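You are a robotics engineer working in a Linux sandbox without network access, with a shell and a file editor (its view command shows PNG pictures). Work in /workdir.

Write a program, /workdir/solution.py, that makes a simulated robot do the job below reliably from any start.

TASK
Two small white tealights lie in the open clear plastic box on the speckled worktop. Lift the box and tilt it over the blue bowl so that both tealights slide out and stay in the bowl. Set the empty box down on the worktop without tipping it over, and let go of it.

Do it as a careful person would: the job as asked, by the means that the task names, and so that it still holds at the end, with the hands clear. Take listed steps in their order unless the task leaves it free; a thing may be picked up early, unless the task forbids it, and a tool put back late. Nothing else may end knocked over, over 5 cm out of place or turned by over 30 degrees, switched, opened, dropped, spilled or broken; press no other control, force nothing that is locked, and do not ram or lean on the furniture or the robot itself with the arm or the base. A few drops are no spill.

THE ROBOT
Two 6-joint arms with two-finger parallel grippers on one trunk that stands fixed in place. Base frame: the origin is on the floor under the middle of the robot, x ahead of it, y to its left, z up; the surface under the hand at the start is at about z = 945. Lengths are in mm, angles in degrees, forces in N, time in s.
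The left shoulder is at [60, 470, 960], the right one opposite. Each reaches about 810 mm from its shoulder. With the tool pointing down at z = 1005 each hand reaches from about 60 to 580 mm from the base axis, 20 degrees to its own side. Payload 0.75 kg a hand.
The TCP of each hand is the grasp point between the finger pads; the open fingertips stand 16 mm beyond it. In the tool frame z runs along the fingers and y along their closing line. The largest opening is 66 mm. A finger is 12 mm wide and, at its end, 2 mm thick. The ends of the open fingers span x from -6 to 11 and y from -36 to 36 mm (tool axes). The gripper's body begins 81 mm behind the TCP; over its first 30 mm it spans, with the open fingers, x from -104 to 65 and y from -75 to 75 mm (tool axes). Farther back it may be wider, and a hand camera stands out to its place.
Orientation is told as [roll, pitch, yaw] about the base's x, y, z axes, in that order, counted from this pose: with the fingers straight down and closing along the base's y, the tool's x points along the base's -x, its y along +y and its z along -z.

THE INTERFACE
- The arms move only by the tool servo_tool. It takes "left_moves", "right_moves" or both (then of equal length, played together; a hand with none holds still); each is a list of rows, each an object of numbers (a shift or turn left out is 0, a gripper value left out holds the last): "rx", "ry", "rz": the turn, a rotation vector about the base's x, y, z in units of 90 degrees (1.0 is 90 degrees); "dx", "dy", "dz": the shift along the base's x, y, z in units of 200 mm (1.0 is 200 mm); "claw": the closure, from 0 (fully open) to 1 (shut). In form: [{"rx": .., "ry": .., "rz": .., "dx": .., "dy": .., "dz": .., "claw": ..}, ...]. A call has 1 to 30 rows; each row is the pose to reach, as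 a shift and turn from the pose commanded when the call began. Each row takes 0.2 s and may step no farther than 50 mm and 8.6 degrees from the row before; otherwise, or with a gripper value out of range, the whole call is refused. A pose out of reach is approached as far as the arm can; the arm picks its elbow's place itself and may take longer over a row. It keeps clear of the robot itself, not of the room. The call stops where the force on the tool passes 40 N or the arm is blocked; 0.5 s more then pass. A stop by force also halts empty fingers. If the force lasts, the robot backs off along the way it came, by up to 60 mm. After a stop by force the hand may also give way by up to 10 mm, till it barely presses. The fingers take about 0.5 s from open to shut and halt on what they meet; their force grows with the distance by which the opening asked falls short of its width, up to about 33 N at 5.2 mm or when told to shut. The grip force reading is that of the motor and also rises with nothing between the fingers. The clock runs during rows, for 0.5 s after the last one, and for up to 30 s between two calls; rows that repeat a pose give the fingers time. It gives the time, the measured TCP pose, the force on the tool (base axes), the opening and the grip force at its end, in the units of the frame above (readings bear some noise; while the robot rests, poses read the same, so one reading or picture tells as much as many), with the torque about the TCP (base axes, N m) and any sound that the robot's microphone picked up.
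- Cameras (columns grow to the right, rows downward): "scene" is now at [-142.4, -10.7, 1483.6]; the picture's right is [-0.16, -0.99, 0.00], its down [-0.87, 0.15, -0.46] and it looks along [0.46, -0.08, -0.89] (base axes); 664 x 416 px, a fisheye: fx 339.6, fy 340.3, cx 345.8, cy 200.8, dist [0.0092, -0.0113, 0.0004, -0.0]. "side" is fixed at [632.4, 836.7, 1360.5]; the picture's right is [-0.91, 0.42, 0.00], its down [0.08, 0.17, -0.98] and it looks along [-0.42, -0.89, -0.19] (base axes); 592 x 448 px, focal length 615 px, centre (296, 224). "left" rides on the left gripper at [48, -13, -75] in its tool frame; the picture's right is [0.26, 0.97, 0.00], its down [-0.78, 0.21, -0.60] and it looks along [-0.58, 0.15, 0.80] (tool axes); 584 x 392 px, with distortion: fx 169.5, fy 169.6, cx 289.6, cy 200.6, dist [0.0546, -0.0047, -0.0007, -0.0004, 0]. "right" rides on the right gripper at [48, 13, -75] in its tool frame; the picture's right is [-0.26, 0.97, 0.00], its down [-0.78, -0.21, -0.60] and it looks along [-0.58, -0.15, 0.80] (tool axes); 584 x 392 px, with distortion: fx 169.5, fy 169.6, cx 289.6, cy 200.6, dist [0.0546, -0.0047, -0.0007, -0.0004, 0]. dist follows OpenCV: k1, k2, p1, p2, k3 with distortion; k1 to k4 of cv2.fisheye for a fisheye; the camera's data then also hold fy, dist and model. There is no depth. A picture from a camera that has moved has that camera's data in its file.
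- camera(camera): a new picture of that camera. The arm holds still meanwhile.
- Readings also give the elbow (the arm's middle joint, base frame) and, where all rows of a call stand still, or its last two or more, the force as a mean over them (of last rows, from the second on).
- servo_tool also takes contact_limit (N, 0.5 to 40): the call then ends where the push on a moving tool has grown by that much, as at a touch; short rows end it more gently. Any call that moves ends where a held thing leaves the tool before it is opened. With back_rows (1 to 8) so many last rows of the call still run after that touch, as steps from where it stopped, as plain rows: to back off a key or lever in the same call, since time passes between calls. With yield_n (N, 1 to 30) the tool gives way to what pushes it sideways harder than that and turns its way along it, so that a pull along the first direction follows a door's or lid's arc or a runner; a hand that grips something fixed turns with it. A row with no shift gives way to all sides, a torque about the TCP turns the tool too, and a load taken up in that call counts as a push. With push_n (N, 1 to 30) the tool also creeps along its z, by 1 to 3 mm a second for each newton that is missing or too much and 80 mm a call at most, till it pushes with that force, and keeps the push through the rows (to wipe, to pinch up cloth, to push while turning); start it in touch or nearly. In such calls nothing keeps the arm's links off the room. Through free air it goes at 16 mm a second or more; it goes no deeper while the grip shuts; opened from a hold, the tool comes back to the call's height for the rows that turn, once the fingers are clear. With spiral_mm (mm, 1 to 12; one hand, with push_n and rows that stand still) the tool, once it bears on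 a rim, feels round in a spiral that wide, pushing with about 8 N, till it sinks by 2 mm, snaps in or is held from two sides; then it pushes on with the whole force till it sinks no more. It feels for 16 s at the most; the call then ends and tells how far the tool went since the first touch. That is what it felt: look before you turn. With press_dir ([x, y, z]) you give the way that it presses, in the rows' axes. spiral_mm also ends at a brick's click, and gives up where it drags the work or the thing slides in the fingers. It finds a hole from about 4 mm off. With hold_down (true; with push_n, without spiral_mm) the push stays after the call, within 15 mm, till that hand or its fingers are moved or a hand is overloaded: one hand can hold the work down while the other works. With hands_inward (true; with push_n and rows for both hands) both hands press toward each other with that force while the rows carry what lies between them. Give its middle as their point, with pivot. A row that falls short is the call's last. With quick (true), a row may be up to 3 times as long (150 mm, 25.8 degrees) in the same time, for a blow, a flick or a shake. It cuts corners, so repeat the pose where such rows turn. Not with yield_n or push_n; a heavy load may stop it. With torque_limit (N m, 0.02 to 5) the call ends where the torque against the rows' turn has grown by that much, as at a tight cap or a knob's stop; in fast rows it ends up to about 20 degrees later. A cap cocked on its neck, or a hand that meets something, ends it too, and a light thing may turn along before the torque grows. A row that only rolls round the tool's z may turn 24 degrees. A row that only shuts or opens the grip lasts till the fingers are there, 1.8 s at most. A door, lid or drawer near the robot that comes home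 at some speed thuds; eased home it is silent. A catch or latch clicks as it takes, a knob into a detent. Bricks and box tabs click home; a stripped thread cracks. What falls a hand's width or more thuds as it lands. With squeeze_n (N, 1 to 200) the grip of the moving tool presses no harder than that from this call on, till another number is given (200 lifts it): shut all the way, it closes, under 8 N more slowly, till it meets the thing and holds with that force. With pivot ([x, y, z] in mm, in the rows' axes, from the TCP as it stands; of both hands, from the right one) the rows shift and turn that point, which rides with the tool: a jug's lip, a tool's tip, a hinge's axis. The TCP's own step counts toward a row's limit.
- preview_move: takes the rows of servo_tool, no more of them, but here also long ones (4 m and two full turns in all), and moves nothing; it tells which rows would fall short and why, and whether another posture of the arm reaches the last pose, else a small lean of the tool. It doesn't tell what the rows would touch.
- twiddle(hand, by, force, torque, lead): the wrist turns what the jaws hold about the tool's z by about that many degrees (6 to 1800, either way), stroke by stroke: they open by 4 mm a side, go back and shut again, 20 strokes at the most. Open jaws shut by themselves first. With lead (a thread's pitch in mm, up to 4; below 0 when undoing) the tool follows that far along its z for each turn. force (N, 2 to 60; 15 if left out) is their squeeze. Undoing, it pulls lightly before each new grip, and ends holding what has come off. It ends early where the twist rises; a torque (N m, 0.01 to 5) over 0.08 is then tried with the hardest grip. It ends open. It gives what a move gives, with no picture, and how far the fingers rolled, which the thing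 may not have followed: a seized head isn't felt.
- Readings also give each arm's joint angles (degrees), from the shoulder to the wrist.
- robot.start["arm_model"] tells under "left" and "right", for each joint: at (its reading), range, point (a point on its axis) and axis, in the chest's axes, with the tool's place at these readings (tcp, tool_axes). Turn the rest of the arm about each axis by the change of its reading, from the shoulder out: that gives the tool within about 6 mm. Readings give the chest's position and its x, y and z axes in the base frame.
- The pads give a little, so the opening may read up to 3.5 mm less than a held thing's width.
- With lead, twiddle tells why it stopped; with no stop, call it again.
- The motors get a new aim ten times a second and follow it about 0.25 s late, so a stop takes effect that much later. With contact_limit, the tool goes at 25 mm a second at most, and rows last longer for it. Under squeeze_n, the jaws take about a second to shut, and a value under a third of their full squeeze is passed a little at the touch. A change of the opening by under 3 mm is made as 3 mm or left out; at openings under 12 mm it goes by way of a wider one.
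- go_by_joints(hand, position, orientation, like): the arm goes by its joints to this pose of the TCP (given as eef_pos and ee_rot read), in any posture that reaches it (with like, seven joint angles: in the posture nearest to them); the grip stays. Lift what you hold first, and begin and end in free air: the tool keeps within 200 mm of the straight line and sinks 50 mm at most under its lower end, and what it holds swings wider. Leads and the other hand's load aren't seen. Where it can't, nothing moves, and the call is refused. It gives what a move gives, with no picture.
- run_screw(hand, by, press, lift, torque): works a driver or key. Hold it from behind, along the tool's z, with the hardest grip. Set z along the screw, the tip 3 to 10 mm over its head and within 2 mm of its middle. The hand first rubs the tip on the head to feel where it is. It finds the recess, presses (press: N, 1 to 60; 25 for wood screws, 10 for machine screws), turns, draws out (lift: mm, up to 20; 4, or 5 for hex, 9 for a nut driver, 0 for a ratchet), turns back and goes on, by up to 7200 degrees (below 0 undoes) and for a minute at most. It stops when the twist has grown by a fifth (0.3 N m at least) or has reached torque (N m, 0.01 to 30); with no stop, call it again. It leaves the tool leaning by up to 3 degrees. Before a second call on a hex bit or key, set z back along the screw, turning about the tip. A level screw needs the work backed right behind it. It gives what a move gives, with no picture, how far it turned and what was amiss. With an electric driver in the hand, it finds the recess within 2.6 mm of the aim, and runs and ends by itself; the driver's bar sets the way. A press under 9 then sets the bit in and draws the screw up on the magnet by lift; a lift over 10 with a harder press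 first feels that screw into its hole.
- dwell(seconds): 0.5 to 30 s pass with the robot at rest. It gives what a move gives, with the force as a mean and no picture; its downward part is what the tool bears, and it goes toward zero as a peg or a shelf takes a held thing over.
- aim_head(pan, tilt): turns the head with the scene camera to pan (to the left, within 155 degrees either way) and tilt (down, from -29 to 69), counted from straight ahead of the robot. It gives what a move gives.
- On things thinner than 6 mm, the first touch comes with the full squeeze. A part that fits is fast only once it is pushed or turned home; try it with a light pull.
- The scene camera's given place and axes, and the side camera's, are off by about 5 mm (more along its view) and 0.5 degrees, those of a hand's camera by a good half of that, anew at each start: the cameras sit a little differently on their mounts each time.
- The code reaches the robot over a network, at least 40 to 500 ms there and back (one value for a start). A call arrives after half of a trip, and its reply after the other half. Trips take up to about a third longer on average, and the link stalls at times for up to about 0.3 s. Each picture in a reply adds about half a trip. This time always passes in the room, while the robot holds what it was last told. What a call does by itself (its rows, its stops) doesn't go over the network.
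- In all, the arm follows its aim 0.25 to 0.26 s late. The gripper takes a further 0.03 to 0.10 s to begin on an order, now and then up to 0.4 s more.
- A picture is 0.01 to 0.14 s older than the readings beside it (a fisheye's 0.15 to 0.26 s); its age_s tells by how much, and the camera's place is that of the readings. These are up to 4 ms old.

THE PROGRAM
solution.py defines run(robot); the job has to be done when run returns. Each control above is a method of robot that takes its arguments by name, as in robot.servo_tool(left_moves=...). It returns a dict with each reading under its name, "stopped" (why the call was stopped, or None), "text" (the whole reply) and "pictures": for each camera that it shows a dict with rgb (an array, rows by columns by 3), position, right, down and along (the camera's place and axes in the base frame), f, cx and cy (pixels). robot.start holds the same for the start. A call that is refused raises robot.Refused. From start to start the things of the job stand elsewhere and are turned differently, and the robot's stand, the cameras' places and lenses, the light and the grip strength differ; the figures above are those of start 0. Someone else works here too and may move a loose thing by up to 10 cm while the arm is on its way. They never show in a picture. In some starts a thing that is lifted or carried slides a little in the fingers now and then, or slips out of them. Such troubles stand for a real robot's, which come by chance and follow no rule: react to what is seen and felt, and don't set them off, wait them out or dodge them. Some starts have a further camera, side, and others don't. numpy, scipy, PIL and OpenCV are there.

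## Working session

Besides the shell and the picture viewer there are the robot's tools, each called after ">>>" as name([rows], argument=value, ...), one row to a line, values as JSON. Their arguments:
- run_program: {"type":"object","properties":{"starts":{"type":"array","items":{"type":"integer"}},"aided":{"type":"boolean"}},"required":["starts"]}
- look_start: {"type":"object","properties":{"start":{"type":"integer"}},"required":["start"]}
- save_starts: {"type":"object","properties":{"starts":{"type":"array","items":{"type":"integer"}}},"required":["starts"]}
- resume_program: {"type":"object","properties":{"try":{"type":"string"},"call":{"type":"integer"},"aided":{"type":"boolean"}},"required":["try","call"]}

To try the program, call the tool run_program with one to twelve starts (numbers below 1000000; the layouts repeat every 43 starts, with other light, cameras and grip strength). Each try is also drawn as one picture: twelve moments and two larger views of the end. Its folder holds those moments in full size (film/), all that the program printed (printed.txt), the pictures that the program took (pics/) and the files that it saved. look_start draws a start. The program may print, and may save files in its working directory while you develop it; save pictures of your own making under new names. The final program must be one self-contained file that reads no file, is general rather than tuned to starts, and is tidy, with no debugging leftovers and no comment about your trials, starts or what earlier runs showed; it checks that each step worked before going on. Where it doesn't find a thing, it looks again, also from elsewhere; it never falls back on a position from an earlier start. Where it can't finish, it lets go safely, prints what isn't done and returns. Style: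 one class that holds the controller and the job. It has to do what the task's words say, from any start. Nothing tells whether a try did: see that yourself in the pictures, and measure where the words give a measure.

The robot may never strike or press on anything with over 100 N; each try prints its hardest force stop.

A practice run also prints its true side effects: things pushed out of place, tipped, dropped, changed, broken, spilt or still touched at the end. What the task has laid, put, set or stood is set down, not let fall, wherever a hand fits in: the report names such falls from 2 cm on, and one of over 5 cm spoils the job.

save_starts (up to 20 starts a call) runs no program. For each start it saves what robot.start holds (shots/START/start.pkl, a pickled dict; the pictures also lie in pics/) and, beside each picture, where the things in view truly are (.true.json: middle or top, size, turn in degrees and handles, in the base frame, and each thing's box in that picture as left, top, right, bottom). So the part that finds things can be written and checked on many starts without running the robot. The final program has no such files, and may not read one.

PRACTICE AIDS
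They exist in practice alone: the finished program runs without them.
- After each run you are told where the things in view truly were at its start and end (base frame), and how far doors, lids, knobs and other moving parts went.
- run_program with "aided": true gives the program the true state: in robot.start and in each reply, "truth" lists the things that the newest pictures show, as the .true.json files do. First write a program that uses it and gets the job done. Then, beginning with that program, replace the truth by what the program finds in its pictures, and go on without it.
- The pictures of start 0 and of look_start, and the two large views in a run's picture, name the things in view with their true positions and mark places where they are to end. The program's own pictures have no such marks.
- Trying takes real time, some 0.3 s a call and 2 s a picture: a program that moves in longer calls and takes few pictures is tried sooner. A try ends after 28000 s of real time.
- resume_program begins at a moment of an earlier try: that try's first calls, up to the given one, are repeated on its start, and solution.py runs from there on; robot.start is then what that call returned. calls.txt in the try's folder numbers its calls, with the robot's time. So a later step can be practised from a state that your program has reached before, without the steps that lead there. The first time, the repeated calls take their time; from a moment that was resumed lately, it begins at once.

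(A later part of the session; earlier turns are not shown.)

```bash
cd /workdir && sed -n 520,1060p solution.py
```

```text
def facing(view, poses, curve, taper=0.17):
    """How squarely a tapering wall shows its outside at a curve, and from how far above."""
    eye = (view.position - poses[..., None, :3, 3]) @ poses[..., :3, :3]
    sight = unit(eye - curve[0])
    return (sight * curve[1]).sum(-1) - taper * sight[..., 2], sight[..., 2]


def box_match(view, blur, boxes, count=64):
    """How well the picture's edges follow the outline of the box in each pose."""
    total = 0
    for size, weights in CURVE_WEIGHTS.items():
        curve = loop(*size, count)
        square, above = facing(view, boxes, curve)
        near = 0.5 + 0.5 * np.tanh(square * np.sign(above) / 0.08)
        if_far, if_near = np.tensordot(weights, steps(view, blur, boxes, curve), 1)
        total += (if_far + near * (if_near - if_far)).sum(-1)
    foot, mouth = loop(*BOX_FOOT, count), loop(*BOX_MOUTH, count)
    change = np.diff(np.sign(facing(view, boxes, foot, 0.1)[0]), axis=-1)
    part = np.linspace(0.1, 0.8, max(3, count // 8))[:, None]
    for index in (change.argmax(-1) + 1, change.argmin(-1)):
        low, high = foot[0][index, None], mouth[0][index, None]
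        flank = low + part * (high - low), foot[1][index, None] + 0 * part
        total += np.tensordot(FLANK_WEIGHTS, steps(view, blur, boxes, flank), 1).sum(-1)
    return total / count


def disc_match(view, blur, poses):
    """How well edges follow the top of a tealight that stands at each pose."""
    cool, _, _, edge = steps(view, blur, poses, circle(TEALIGHT_RADIUS, TEALIGHT_TOP))
    return (edge + 0.3 * np.abs(cool)).mean(-1)


def search(score, spread, prior, samples=(600, 300, 200), seed=0):
    """The best change, from coarse to fine; the rows of spread are its likely directions."""
    random = np.random.default_rng(seed)
    size = len(spread)
    best = np.zeros(size)
    for blur, count, width in zip(BLURS, samples, (1.2, 0.45, 0.2)):
        mean, covariance = best, width**2 * np.eye(size)
        for _ in range(5):
            trials = np.vstack([best, random.multivariate_normal(mean, covariance, count)])
            values = score(blur, trials @ spread) - prior * (trials**2).sum(-1)
            elite = trials[np.argsort(-values)[: count // 12]]
            best, mean, covariance = elite[0], elite.mean(0), 0.3 * covariance + 0.7 * np.cov(elite.T)
    return best @ spread, values.max()


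def search_thoroughly(score, spread, prior):
    return max((search(score, spread, prior, seed=seed) for seed in range(3)), key=itemgetter(1))


def find_boxes(view, bowl, around=(500, -40), reach=(220, 300)):
    """Distinct poses that the upright box may have beside the bowl, as (match, pose), best first."""
    x, y = (np.arange(middle - half, middle + half + 1, 10) for middle, half in zip(around, reach))
    places = lattice(x, y, range(0, 180, 12))
    places = places[bowl_gap(apply(standing(places), BOX_POINTS), bowl) > 0]
    rough = np.concatenate([box_match(view, BLURS[0], standing(part), 24)
                            for part in np.array_split(places, 24)])
    found = []
    for _ in range(12):
        box = standing(places[rough.argmax()])
        rough[alike(standing(places), box, 20, 20)] = -1
        found.append(refine_box(view, box))
    found.sort(key=itemgetter(0), reverse=True)
    return [(score, box) for i, (score, box) in enumerate(found)
            if not any(alike(box, better, 20, 20) for _, better in found[:i])]


def refine_box(view, box):
    place = place_of(box)
    change, score = search(lambda blur, c: box_match(view, blur, standing(place + c)),
                           np.diag([5.0, 5, 6]), 0.01, (60, 60, 60))
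    return score, standing(place + change)


def find_bowl(view):
    """The middle of the bowl, from the blue band under its near rim, and how well it matches."""
    blue = np.clip((view.cool - np.median(view.cool) - 0.3) / 0.4, 0, 1)
    rim = circle(BOWL_RADIUS - 1, BOWL_HEIGHT, 48)

    def match(blur, places):
        bowls = shift(np.c_[places, np.full(len(places), WORKTOP)])
        near = np.clip(4 * facing(view, bowls, rim, 0.3)[0], 0, 1)
        wall, inside = (sample(blue, project(view, apply(bowls, rim[0] * scale)))
                        for scale in ((0.97, 0.97, 0.83), (0.85, 0.85, 1)))
        cool, _, _, edge = steps(view, blur, bowls, rim)
        return (near * (wall - inside) * (1 - cool) + 0.3 * (1 - near) * (edge + cool)).mean(-1)

    places = lattice(range(280, 760, 6), range(-460, 260, 6))
    place = places[match(BLURS[0], places).argmax()]
    change, value = search(lambda blur, c: match(blur, place + c), np.diag([4.0, 4]), 0, (60, 60, 60))
    return place + change, value


def fit_standing_box(view, box, tcp, guess, spread):
    """The shift, and turn about the TCP, by which a hand's camera sees the box off its place."""
    spots = shift(np.array([[30.0, 0, 0], [-30, 0, 0]]))

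    def score(blur, change):
        boxes = nudge(box, guess + change, tcp)
        return box_match(view, blur, boxes) + 0.4 * disc_match(view, blur, boxes[:, None] @ spots).sum(-1)

    change, value = search_thoroughly(score, np.diag(spread), 0.012)
    return guess + change, value


def fit_held_box(view, box, tool):
    """The shift, and turn about the TCP, by which the head sees the held box off its place."""
    sight = unit(box[:3, 3] - view.position)
    spread = np.zeros((6, 6))
    spread[:3, :3] = 8 * np.eye(3) - 6 * np.outer(sight, sight)  # One picture tells little about depth.
    spread[3:, 3:] = (tool[:3, :3] * [2.5, 5, 2.5]).T  # The box pivots most easily between the pads.
    return search_thoroughly(lambda blur, c: box_match(view, blur, nudge(box, c, tool[:3, 3])), spread, 0.025)


def fit_rim(view, bowl):
    """Where the foot of the bowl is as a hand's camera sees its rim from above."""
    foot = np.array([*bowl, WORKTOP])

    def score(blur, change):
        outer, _, _, edge = steps(view, blur, shift(foot + change), circle(BOWL_RADIUS, BOWL_HEIGHT, 96))
        inner = steps(view, blur, shift(foot + change), circle(BOWL_RADIUS - 3, BOWL_HEIGHT, 96))[0]
        return (edge + 0.5 * (outer - inner)).mean(-1)

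    return foot + search(score, np.diag([18.0, 18, 8]), 0.002)[0]


def tealight_in_box(view, box):
    """The best match of a tealight anywhere on the bottom of the box."""
    spots = box @ shift(lattice(range(-56, 57, 2), range(-20, 21, 2), (0,)))
    spots = spots[np.argsort(-disc_match(view, BLURS[1], spots))[:6]]
    return max(search(lambda blur, c: disc_match(view, min(blur, BLURS[1]), nudge(spot, c, spot[:3, 3])),
                      np.diag([2.0, 2, 2, 3, 3, 3]), 0.003, (100, 100, 60))[1] for spot in spots)


def tealights_in_bowl(view, foot):
    """The matches of the two clearest tealights, each a bright outline, in the bowl."""
    places = lattice(range(-48, 49, 2), range(-48, 49, 2), (26,), range(0, 180, 18))
    places = places[np.hypot(places[:, 0], places[:, 1]) < 48]
    to_camera = Rotation.align_vectors([view.position - foot], [Z])[0].as_matrix()
    poses = pose(to_camera @ turn(Z, places[:, 3]), foot + places[:, :3])
    brighter = (steps(view, BLURS[1], poses, loop(*outline, 0, 32))[1] for outline in TEALIGHT_OUTLINES)
    scores = np.max([np.maximum(step, 0.5 * step).mean(-1) for step in brighter], 0)
    apart = np.linalg.norm(places[:, :2] - places[scores.argmax(), :2], axis=1) > 21
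    return np.array([scores.max(), scores[apart].max()])


# ---------------------------------------------------------------- the job

HEAD_VIEWS = ((-8, 42), (-18, 36), (4, 48))
HAND_VIEWS = np.array([(280.0, -170), (280, 60)])
BOWL_GLIMPSED, BOWL_SEEN = 0.3, 0.5
BOX_GLIMPSED, BOX_SEEN, BOX_SURELY_SEEN = 0.75, 1.1, 1.5
FAR_SPREAD, NEAR_SPREAD = np.array([[11, 10, 5.5, 2.5, 2.5, 2.5], [4.5, 4.5, 4.5, 2, 2, 2]])
TEALIGHT_LEFT, TEALIGHT_POURED = 0.5, 0.55
WATCH_TILT = 48.0
SAG = 30.0


def biased(tool, error):
    """How a true tool pose reads on an arm whose readings have this error."""
    return nudge(tool, error, tool[:3, 3])


class TealightPour:
    def __init__(self, robot):
        self.robot = robot
        self.readings = robot.start
        self.home = {hand: self.joints(hand) for hand in SHOULDER}
        self.slack = {hand: np.full(6, 0.5) for hand in SHOULDER}
        self.scene = None
        self.held = None
        self.leniency = 1.0
        self.doubts = Counter()
        self.turns = 0
        self.emptied = False
        self.set_down = True

    # ------------------------------------------------------------ moving

    def tool(self, hand):
        rotation = Rotation.from_euler("xyz", self.readings[hand + "_ee_rot"], degrees=True)
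        return pose(rotation.as_matrix() @ TOOL_DOWN, self.readings[hand + "_eef_pos"])

    def joints(self, hand):
        return joints_for(self.tool(hand), hand)[0]

    def servo(self, hand, rows):
        self.readings = self.robot.servo_tool(**{hand + "_moves": rows})
        if self.readings["stopped"]:
            self.slack[hand][:] = 0.5
            raise RuntimeError(f"the {hand} arm was stopped: {self.readings['stopped']}")

    def drive(self, hand, path):
        """Runs through joint angles, taking up each joint's play where it reverses."""
        path = np.vstack([self.joints(hand), path])
        slacks = [self.slack[hand]]
        for change in np.diff(path, axis=0):
            slacks.append(np.clip(slacks[-1] - change / 0.3, 0, 1))
        self.slack[hand] = slacks[-1]
        aims = tool_for(path - JOINT_PLAY * slacks, hand)
        aims = np.concatenate([aims[:1], *(line(a, b, 45, 8) for a, b in zip(aims, aims[1:]))])
        for first in range(0, len(aims) - 1, 30):
            changes = (difference(aims[first], aim) for aim in aims[first + 1:first + 31])
            rows = (np.r_[move / 200, spin / 90].tolist() for move, spin in changes)
            self.servo(hand, [dict(zip(("dx", "dy", "dz", "rx", "ry", "rz"), row)) for row in rows])

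    def follow(self, hand, tools, step=20, corrections=0):
        """Goes straight from pose to pose, then corrects what is left of the way."""
        tools = within_reach(np.array([self.tool(hand), *tools]), np.eye(4), hand, 3)
        path = np.concatenate([line(a, b, step, 6) for a, b in zip(tools, tools[1:])])
        self.drive(hand, joints_for(path, hand)[0])
        move, spin = difference(self.tool(hand), tools[-1])
        if corrections and (np.linalg.norm(move) > 3 or np.linalg.norm(spin) > 1.5):
            self.follow(hand, tools[-1:], step, corrections - 1)

    def swing(self, hand, *targets):
        """Goes through free air by the joints."""
        targets = [self.joints(hand), *targets]
        self.drive(hand, np.vstack([np.linspace(a, b, int(np.abs(b - a).max() / 5) + 2)[1:]
                                    for a, b in zip(targets, targets[1:])]))

    def folded(self, hand, waist):
        return np.r_[waist, self.home[hand][1:]]

    def reach_out(self, hand, tool):
        """Turns the folded arm towards a pose first, so that it passes nothing at its side."""
        joints = joints_for(tool, hand)[0]
        self.swing(hand, self.folded(hand, joints[0]), joints)

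    def park(self, hand):
        self.swing(hand, self.folded(hand, self.joints(hand)[0]), self.home[hand])

    def opening(self, hand):
        return self.readings[hand + "_opening"]

    def set_fingers(self, hand, opening):
        self.servo(hand, [{"claw": 1 - opening / FULL_OPENING}] * 3)

    # ------------------------------------------------------------ looking

    def head_view(self):
        covers = []
        for hand in SHOULDER:
            tool = self.tool(hand)
            ends = np.array([tool[:3, 3] - WRIST_TO_TCP * tool[:3, 2], self.readings[hand + "_elbow"]])
            covers.append((ends[:, None] + lattice(*[(-30, 30)] * 3)).reshape(-1, 3))
            covers += [apply(tool, part) for part in HAND_PARTS + finger_parts(self.opening(hand))]
        return make_view(self.robot.camera(camera="scene")["pictures"]["scene"], covers)

    def hand_view(self, hand):
        fingers = [apply(self.tool(hand), part) for part in finger_parts(self.opening(hand))]
        return make_view(self.robot.camera(camera=hand)["pictures"][hand], fingers)

    def view_from_above(self, place):
        """A picture of a place by the nearer hand, and where its TCP was for that."""
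        hand = nearer_hand(place)
        axes = turn(Z, heading(place - SHOULDER[hand][:2])) @ turn(Y, -10) @ TOOL_DOWN
        self.reach_out(hand, look_at(np.array([*place, WORKTOP + 30]), axes, hand, 240))
        view, tcp = self.hand_view(hand), self.tool(hand)[:3, 3]
        self.park(hand)
        return view, tcp

    def inspect(self, box):
        """From above: whether the box stands there, and whether a tealight lies in it."""
        view, tcp = self.view_from_above(box[:2, 3])
        error, score = fit_standing_box(view, box, tcp, np.zeros(6), FAR_SPREAD)
        return score > BOX_SEEN, tealight_in_box(view, nudge(box, error, tcp)) > TEALIGHT_LEFT

    def look_around(self):
        """Pictures of the worktop from the head, turned several ways, and then from the hands."""
        for pan, tilt in HEAD_VIEWS:
            self.robot.aim_head(pan=pan, tilt=tilt)
            self.readings = self.robot.dwell(seconds=0.5)
            yield self.head_view()
        for place in HAND_VIEWS:
            yield self.view_from_above(place)[0]

    def survey(self):
        """Finds the bowl and the upright box; a hand looks closer at a faint box."""
        for view in self.look_around():
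            bowl, score = find_bowl(view)
            if score < BOWL_SEEN:
                continue
            found = find_boxes(view, bowl)[:3]
            if self.scene and found[0][0] < BOX_SURELY_SEEN:
                found.insert(0, refine_box(view, self.scene.box))
            for score, box in found:
                if score > BOX_SURELY_SEEN or self.inspect(box)[0]:
                    return layout(box, bowl, self.scene and self.scene.origin)
        raise LookupError("the bowl and the upright box can't both be seen")

    def doubt(self, reason):
        """Starts over on a mere suspicion, but only twice for the same one."""
        self.doubts[reason] += 1
        if self.doubts[reason] <= 2:
            raise RuntimeError(reason)

    def track_bowl(self, view):
        """Whether the bowl is hidden, in place or moved; a new place goes into the scene."""
        bowl, score = find_bowl(view)
        if score < BOWL_GLIMPSED:
            return "hidden"
        if np.linalg.norm(bowl - self.scene.bowl) < (15 if score > BOWL_SEEN else 25):
            return "in place"
        self.scene = rearranged(self.scene, bowl=bowl)
        return "moved"

    def check_bowl(self, view, may_be_hidden=True):
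        state = self.track_bowl(view)
        if state == "moved":
            raise RuntimeError("the bowl is not where it was")
        if state == "hidden" and not may_be_hidden:
            self.doubt("the bowl can't be seen under the box")

    def check_box(self, view):
        score, box = find_boxes(view, self.scene.bowl, self.scene.box[:2, 3], (110, 110))[0]
        if score > BOX_SURELY_SEEN and not alike(box, self.scene.box, 15, 10):
            raise RuntimeError("the box is not where it was")

    def measure_error(self, hand, guess, spread, wanted):
        """The error of the arm's readings, from where its camera sees the standing box."""
        spread, pivot = spread * self.leniency, self.tool(hand)[:3, 3] - guess[:3]
        error, score = fit_standing_box(self.hand_view(hand), self.scene.box, pivot, guess, spread)
        view = self.head_view()
        self.check_bowl(view)
        self.check_box(view)
        if score * self.leniency < wanted or np.abs((error - guess) / spread).max() > 3.5:
            self.leniency = min(1.15 * self.leniency, 1.5)
            raise RuntimeError("the hand's camera doesn't see the box in its place")
        return error

    def watch_box(self, view):
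        """Corrects where the held box is believed to be, as the arm sags and the box slides."""
        held = self.held
        box, tool = self.held_box(), shift(-held.offset) @ self.tool(held.hand)
        change, score = fit_held_box(view, box, tool)
        if score > BOX_GLIMPSED:
            held.offset = held.offset - change[:3]
            held.hold = np.linalg.inv(nudge(box, change * [0, 0, 0, 1, 1, 1], tool[:3, 3])) @ tool

    # ------------------------------------------------------------ handling the box

    def take(self, hand, hold, height):
        """Pinches a wall of the box, guided by the hand's camera, and lifts the box."""
        box = self.scene.box
        self.reach_out(hand, look_at(box[:3, 3] + 30 * Z, (box @ hold)[:3, :3], hand))
        error = self.measure_error(hand, np.zeros(6), FAR_SPREAD, BOX_SEEN)
        self.follow(hand, [near_look(biased(box @ hold, error), hand)], corrections=1)
        error = self.measure_error(hand, error, NEAR_SPREAD, BOX_GLIMPSED)
        tool = biased(box @ hold, error)
        tool = towards_reach(tool, hand, tool[:3, 3], 8)
        self.set_fingers(hand, APPROACH_OPENING)
        self.follow(hand, [tool @ shift(-35 * Z), tool], 12, corrections=3)
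        self.set_fingers(hand, 0)
        if not SHUT_OPENING < self.opening(hand) < 2 * HELD_OPENING:
            raise RuntimeError("the fingers have missed the wall of the box")
        hold = np.linalg.inv(shift(error[:3]) @ box) @ self.tool(hand)
        self.held = SimpleNamespace(hand=hand, height=height, hold=hold, offset=error[:3],
                                    on_worktop=(hold, error[:3]), opening=self.opening(hand), tilted=None)
        self.set_down = False
        self.move_box(rise(box, hold, hand, height), 12, corrections=1)
        self.check_grip()
        self.check_bowl(self.head_view())

    def holds_box(self):
        return self.held is not None and self.opening(self.held.hand) > SHUT_OPENING

    def box_sags(self):
        """A box that has slid down hangs askew and pries the fingers apart with its flange."""
        return self.opening(self.held.hand) > self.held.opening + 1.5

    def check_grip(self):
        if self.box_sags():
            self.doubt("the box has slid in the fingers")

    def held_box(self):
        return shift(-self.held.offset) @ self.tool(self.held.hand) @ np.linalg.inv(self.held.hold)

    def move_box(self, boxes, step=20, corrections=0):
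        held = self.held
        self.follow(held.hand, shift(held.offset) @ boxes @ held.hold, step, corrections)
        if not self.holds_box():
            raise RuntimeError("the box has slipped out of the fingers")

    def tilt_to(self, tilt, step, corrections=0):
        now = np.degrees(np.arccos(min(self.held_box()[2, 2], 1)))
        tilts = np.linspace(now, tilt, int(abs(tilt - now) / step) + 2)
        self.move_box(self.held.tilted(tilts), corrections=corrections)

    def pour(self, downhill):
        held, scene = self.held, self.scene
        headings = plan_tilt(scene, held.hold, downhill)[1]

        def tilted(tilts):
            return pour_poses(scene, held.hold, downhill, tilts, np.interp(tilts, TILTS, headings))

        self.move_box(carry(self.held_box(), tilted(np.zeros(1))[0]))
        self.check_grip()
        held.tilted = tilted
        for tilt in (WATCH_TILT / 2, WATCH_TILT):
            self.tilt_to(tilt, 3)
            self.check_grip()
            view = self.head_view()
            self.check_bowl(view, may_be_hidden=tilt < WATCH_TILT)
            self.watch_box(view)
        for _ in range(3):
            self.tilt_to(90, 3, corrections=1)
            self.tilt_to(TILTS[-1], 2)
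            self.readings = self.robot.dwell(seconds=1)
            self.tilt_to(WATCH_TILT, 5)
            box = self.tool(held.hand) @ np.linalg.inv(held.hold)
            if tealight_in_box(self.hand_view(held.hand), box) < TEALIGHT_LEFT:
                break
        self.emptied = True

    def put(self, stand=None):
        """Levels the held box, sets it down where the worktop was met before, and lets go."""
        held = self.held
        if held.tilted:
            self.tilt_to(0, 5)
            held.tilted = None
        held.hold, held.offset = held.on_worktop
        if self.track_bowl(self.head_view()) == "moved" or stand is None:
            stand = plan_stand(self.scene, held.hold, held.hand)
        way = rise(stand, held.hold, held.hand, held.height)[::-1]
        spare = shift(SAG * self.box_sags() * Z)
        self.move_box(spare @ carry(self.held_box(), way[0]), corrections=1)
        try:
            self.move_box(np.array([*way, shift(-3 * Z) @ stand]), 10, corrections=1)
        except RuntimeError:
            # A stop this low means that a box hanging askew has met the worktop early.
            if self.held_box()[2, 3] > WORKTOP + 1.5 * SAG:
                raise
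        self.set_down = True
        self.scene = rearranged(self.scene, stand)
        self.withdraw(held.hand)

    def withdraw(self, hand):
        self.held = None
        self.set_fingers(hand, APPROACH_OPENING)
        tool = self.tool(hand)
        clear = near_look(tool, hand)
        self.follow(hand, [tool @ shift(-35 * Z), clear, lifted(clear, np.eye(4), hand, 60)])
        self.set_fingers(hand, FULL_OPENING)
        self.park(hand)

    def recover(self):
        """Sets down what is still held and brings both arms home."""
        for attempt in range(5):
            try:
                if self.holds_box() and attempt < 3:
                    self.put()
                for hand in SHOULDER:
                    if np.abs(self.joints(hand) - self.home[hand]).max() > 5:
                        self.withdraw(hand)
                return
            except (RuntimeError, self.robot.Refused) as trouble:
                print(f"While backing off, {trouble}.")

    # ------------------------------------------------------------ the steps

    def empty_box(self):
        """Pours the box out, or first turns it where that makes the pour easier."""
        pour = plan_pour(self.scene)
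        cost = pour.cost if pour else FORBIDDEN
        aside = cost > (2 * TURN_COST if not self.turns else 60) and plan_turn(self.scene, cost)
        if aside:
            self.take(aside.hand, aside.hold, TURN_HEIGHT)
            self.put(aside.stand)
            self.turns += 1
        elif pour:
            self.take(pour.hand, pour.hold, CARRY_HEIGHT)
            self.pour(pour.downhill)
            self.put()
        else:
            raise LookupError("no hand can take the box as it stands")

    def set_box_down_again(self):
        cost, hand, grip = min((ranked_grips(self.scene, hand, TURN_HEIGHT)[0] for hand in SHOULDER),
                               key=itemgetter(0))
        if cost > FORBIDDEN:
            raise LookupError("no hand can take the box as it stands")
        self.take(hand, grip.hold, TURN_HEIGHT)
        self.put()

    def count_poured(self):
        count = 0
        for aside in ((0, 0), (-25, 20), (20, -20)):
            view = self.view_from_above(self.scene.bowl + aside)[0]
            scores = tealights_in_bowl(view, fit_rim(view, self.scene.bowl))
            count = max(count, (scores > TEALIGHT_POURED).sum())
            if count == 2:
                break
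        return count

    def work(self):
        for _ in range(10):
            try:
                self.scene = self.survey()
                if not self.emptied:
                    self.empty_box()
                elif not self.set_down:
                    self.set_box_down_again()
                else:
                    count = self.count_poured()
                    if count == 2 or not self.inspect(self.scene.box)[1]:
                        return count
                    self.emptied = False
            except (RuntimeError, self.robot.Refused) as trouble:
                print(f"Starting over: {trouble}.")
                self.recover()
        raise LookupError("too many tries have gone wrong")

    def run(self):
        try:
            count = self.work()
        except LookupError as reason:
            self.recover()
            missing = "the box may not stand upright" if self.emptied else "the tealights aren't poured"
            print(f"Not done: {missing}, as {reason}.")
        else:
            print("Done." if count == 2 else f"Not done: {count} of 2 tealights are seen in the bowl.")


def run(robot):
    TealightPour(robot).run()
```

View /workdir/runs/017_start2033/film.png

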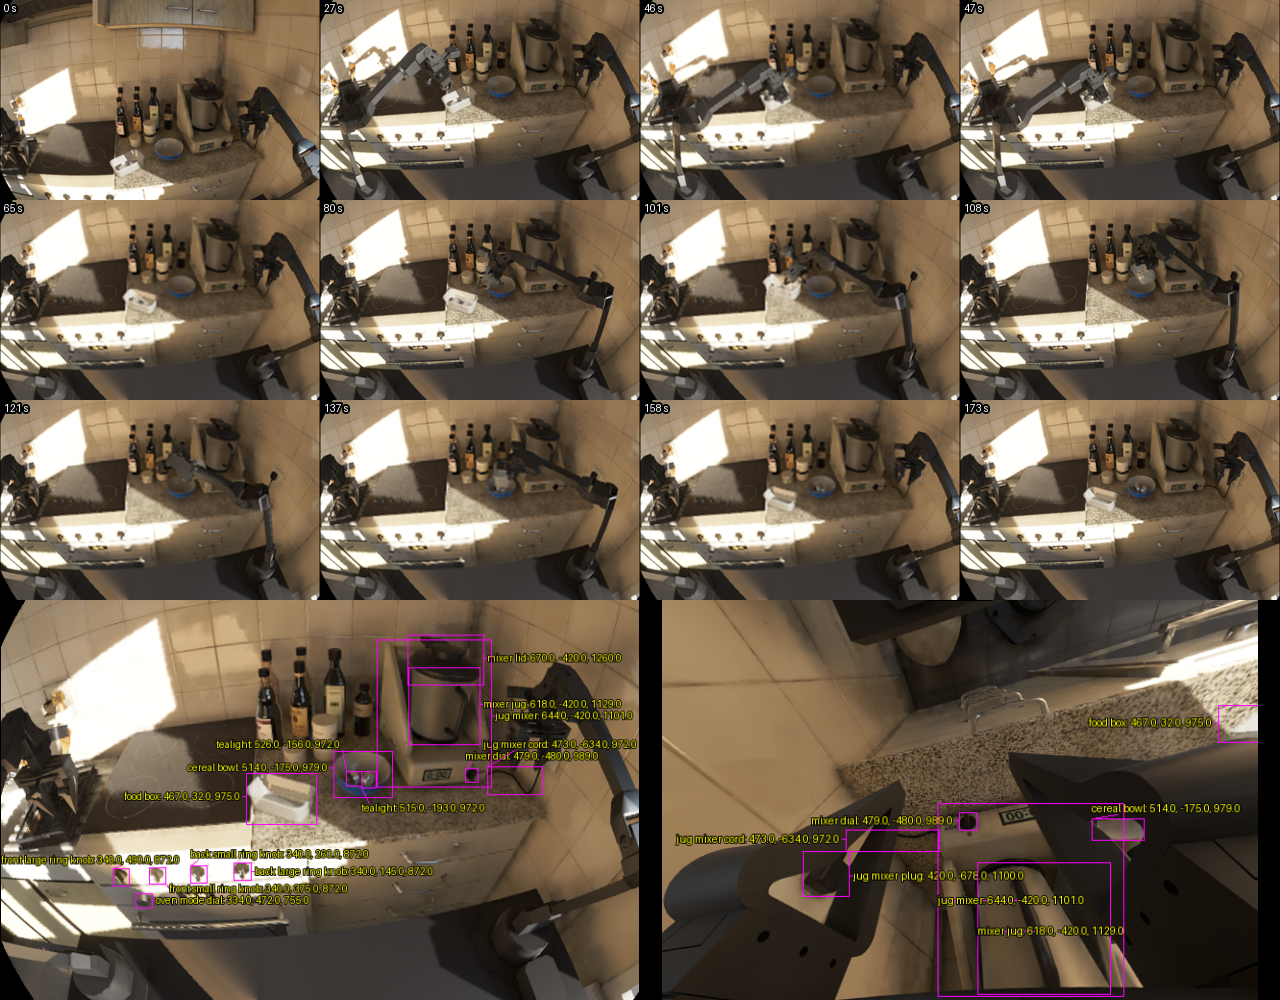

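```bash
cd /workdir && for d in runs/017_*; do echo "$d: $(tr '\n' '|' < $d/printed.txt | cut -c1-200)  calls=$(wc -l < $d/calls.txt)"; done; ls runs/017_start2033/pics runs/017_start2033/film
```

```text
runs/017_start2021: Done.|  calls=47
runs/017_start2022: Done.|  calls=66
runs/017_start2025: Done.|  calls=42
runs/017_start2027: Done.|  calls=41
runs/017_start2030: Done.|  calls=38
runs/017_start2032: Done.|  calls=41
runs/017_start2033: Done.|  calls=66
runs/017_start2036: Done.|  calls=42
runs/017_start2038: Done.|  calls=44
runs/017_start2039: Done.|  calls=44
runs/017_start2047: Done.|  calls=64
runs/017_start2049: Done.|  calls=42
runs/017_start2033/film:
00_0s.png
01_27s.png
02_46s.png
03_47s.png
04_65s.png
05_80s.png
06_101s.png
07_108s.png
08_121s.png
09_137s.png
10_158s.png
11_173s.png

runs/017_start2033/pics:
000_left.json
000_left.png
000_right.json
000_right.png
000_scene.json
000_scene.png
000_side.json
000_side.png
003_scene.json
003_scene.png
006_left.json
006_left.png
007_scene.json
007_scene.png
009_left.json
009_left.png
010_scene.json
010_scene.png
018_scene.json
018_scene.png
019_scene.json
019_scene.png
032_scene.json
032_scene.png
035_right.json
035_right.png
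036_scene.json
036_scene.png
038_right.json
038_right.png
039_scene.json
039_scene.png
049_scene.json
049_scene.png
053_scene.json
053_scene.png
056_scene.json
056_scene.png
063_right.json
063_right.png
066_scene.json
066_scene.png
079_scene.json
079_scene.png
081_right.json
081_right.png
```

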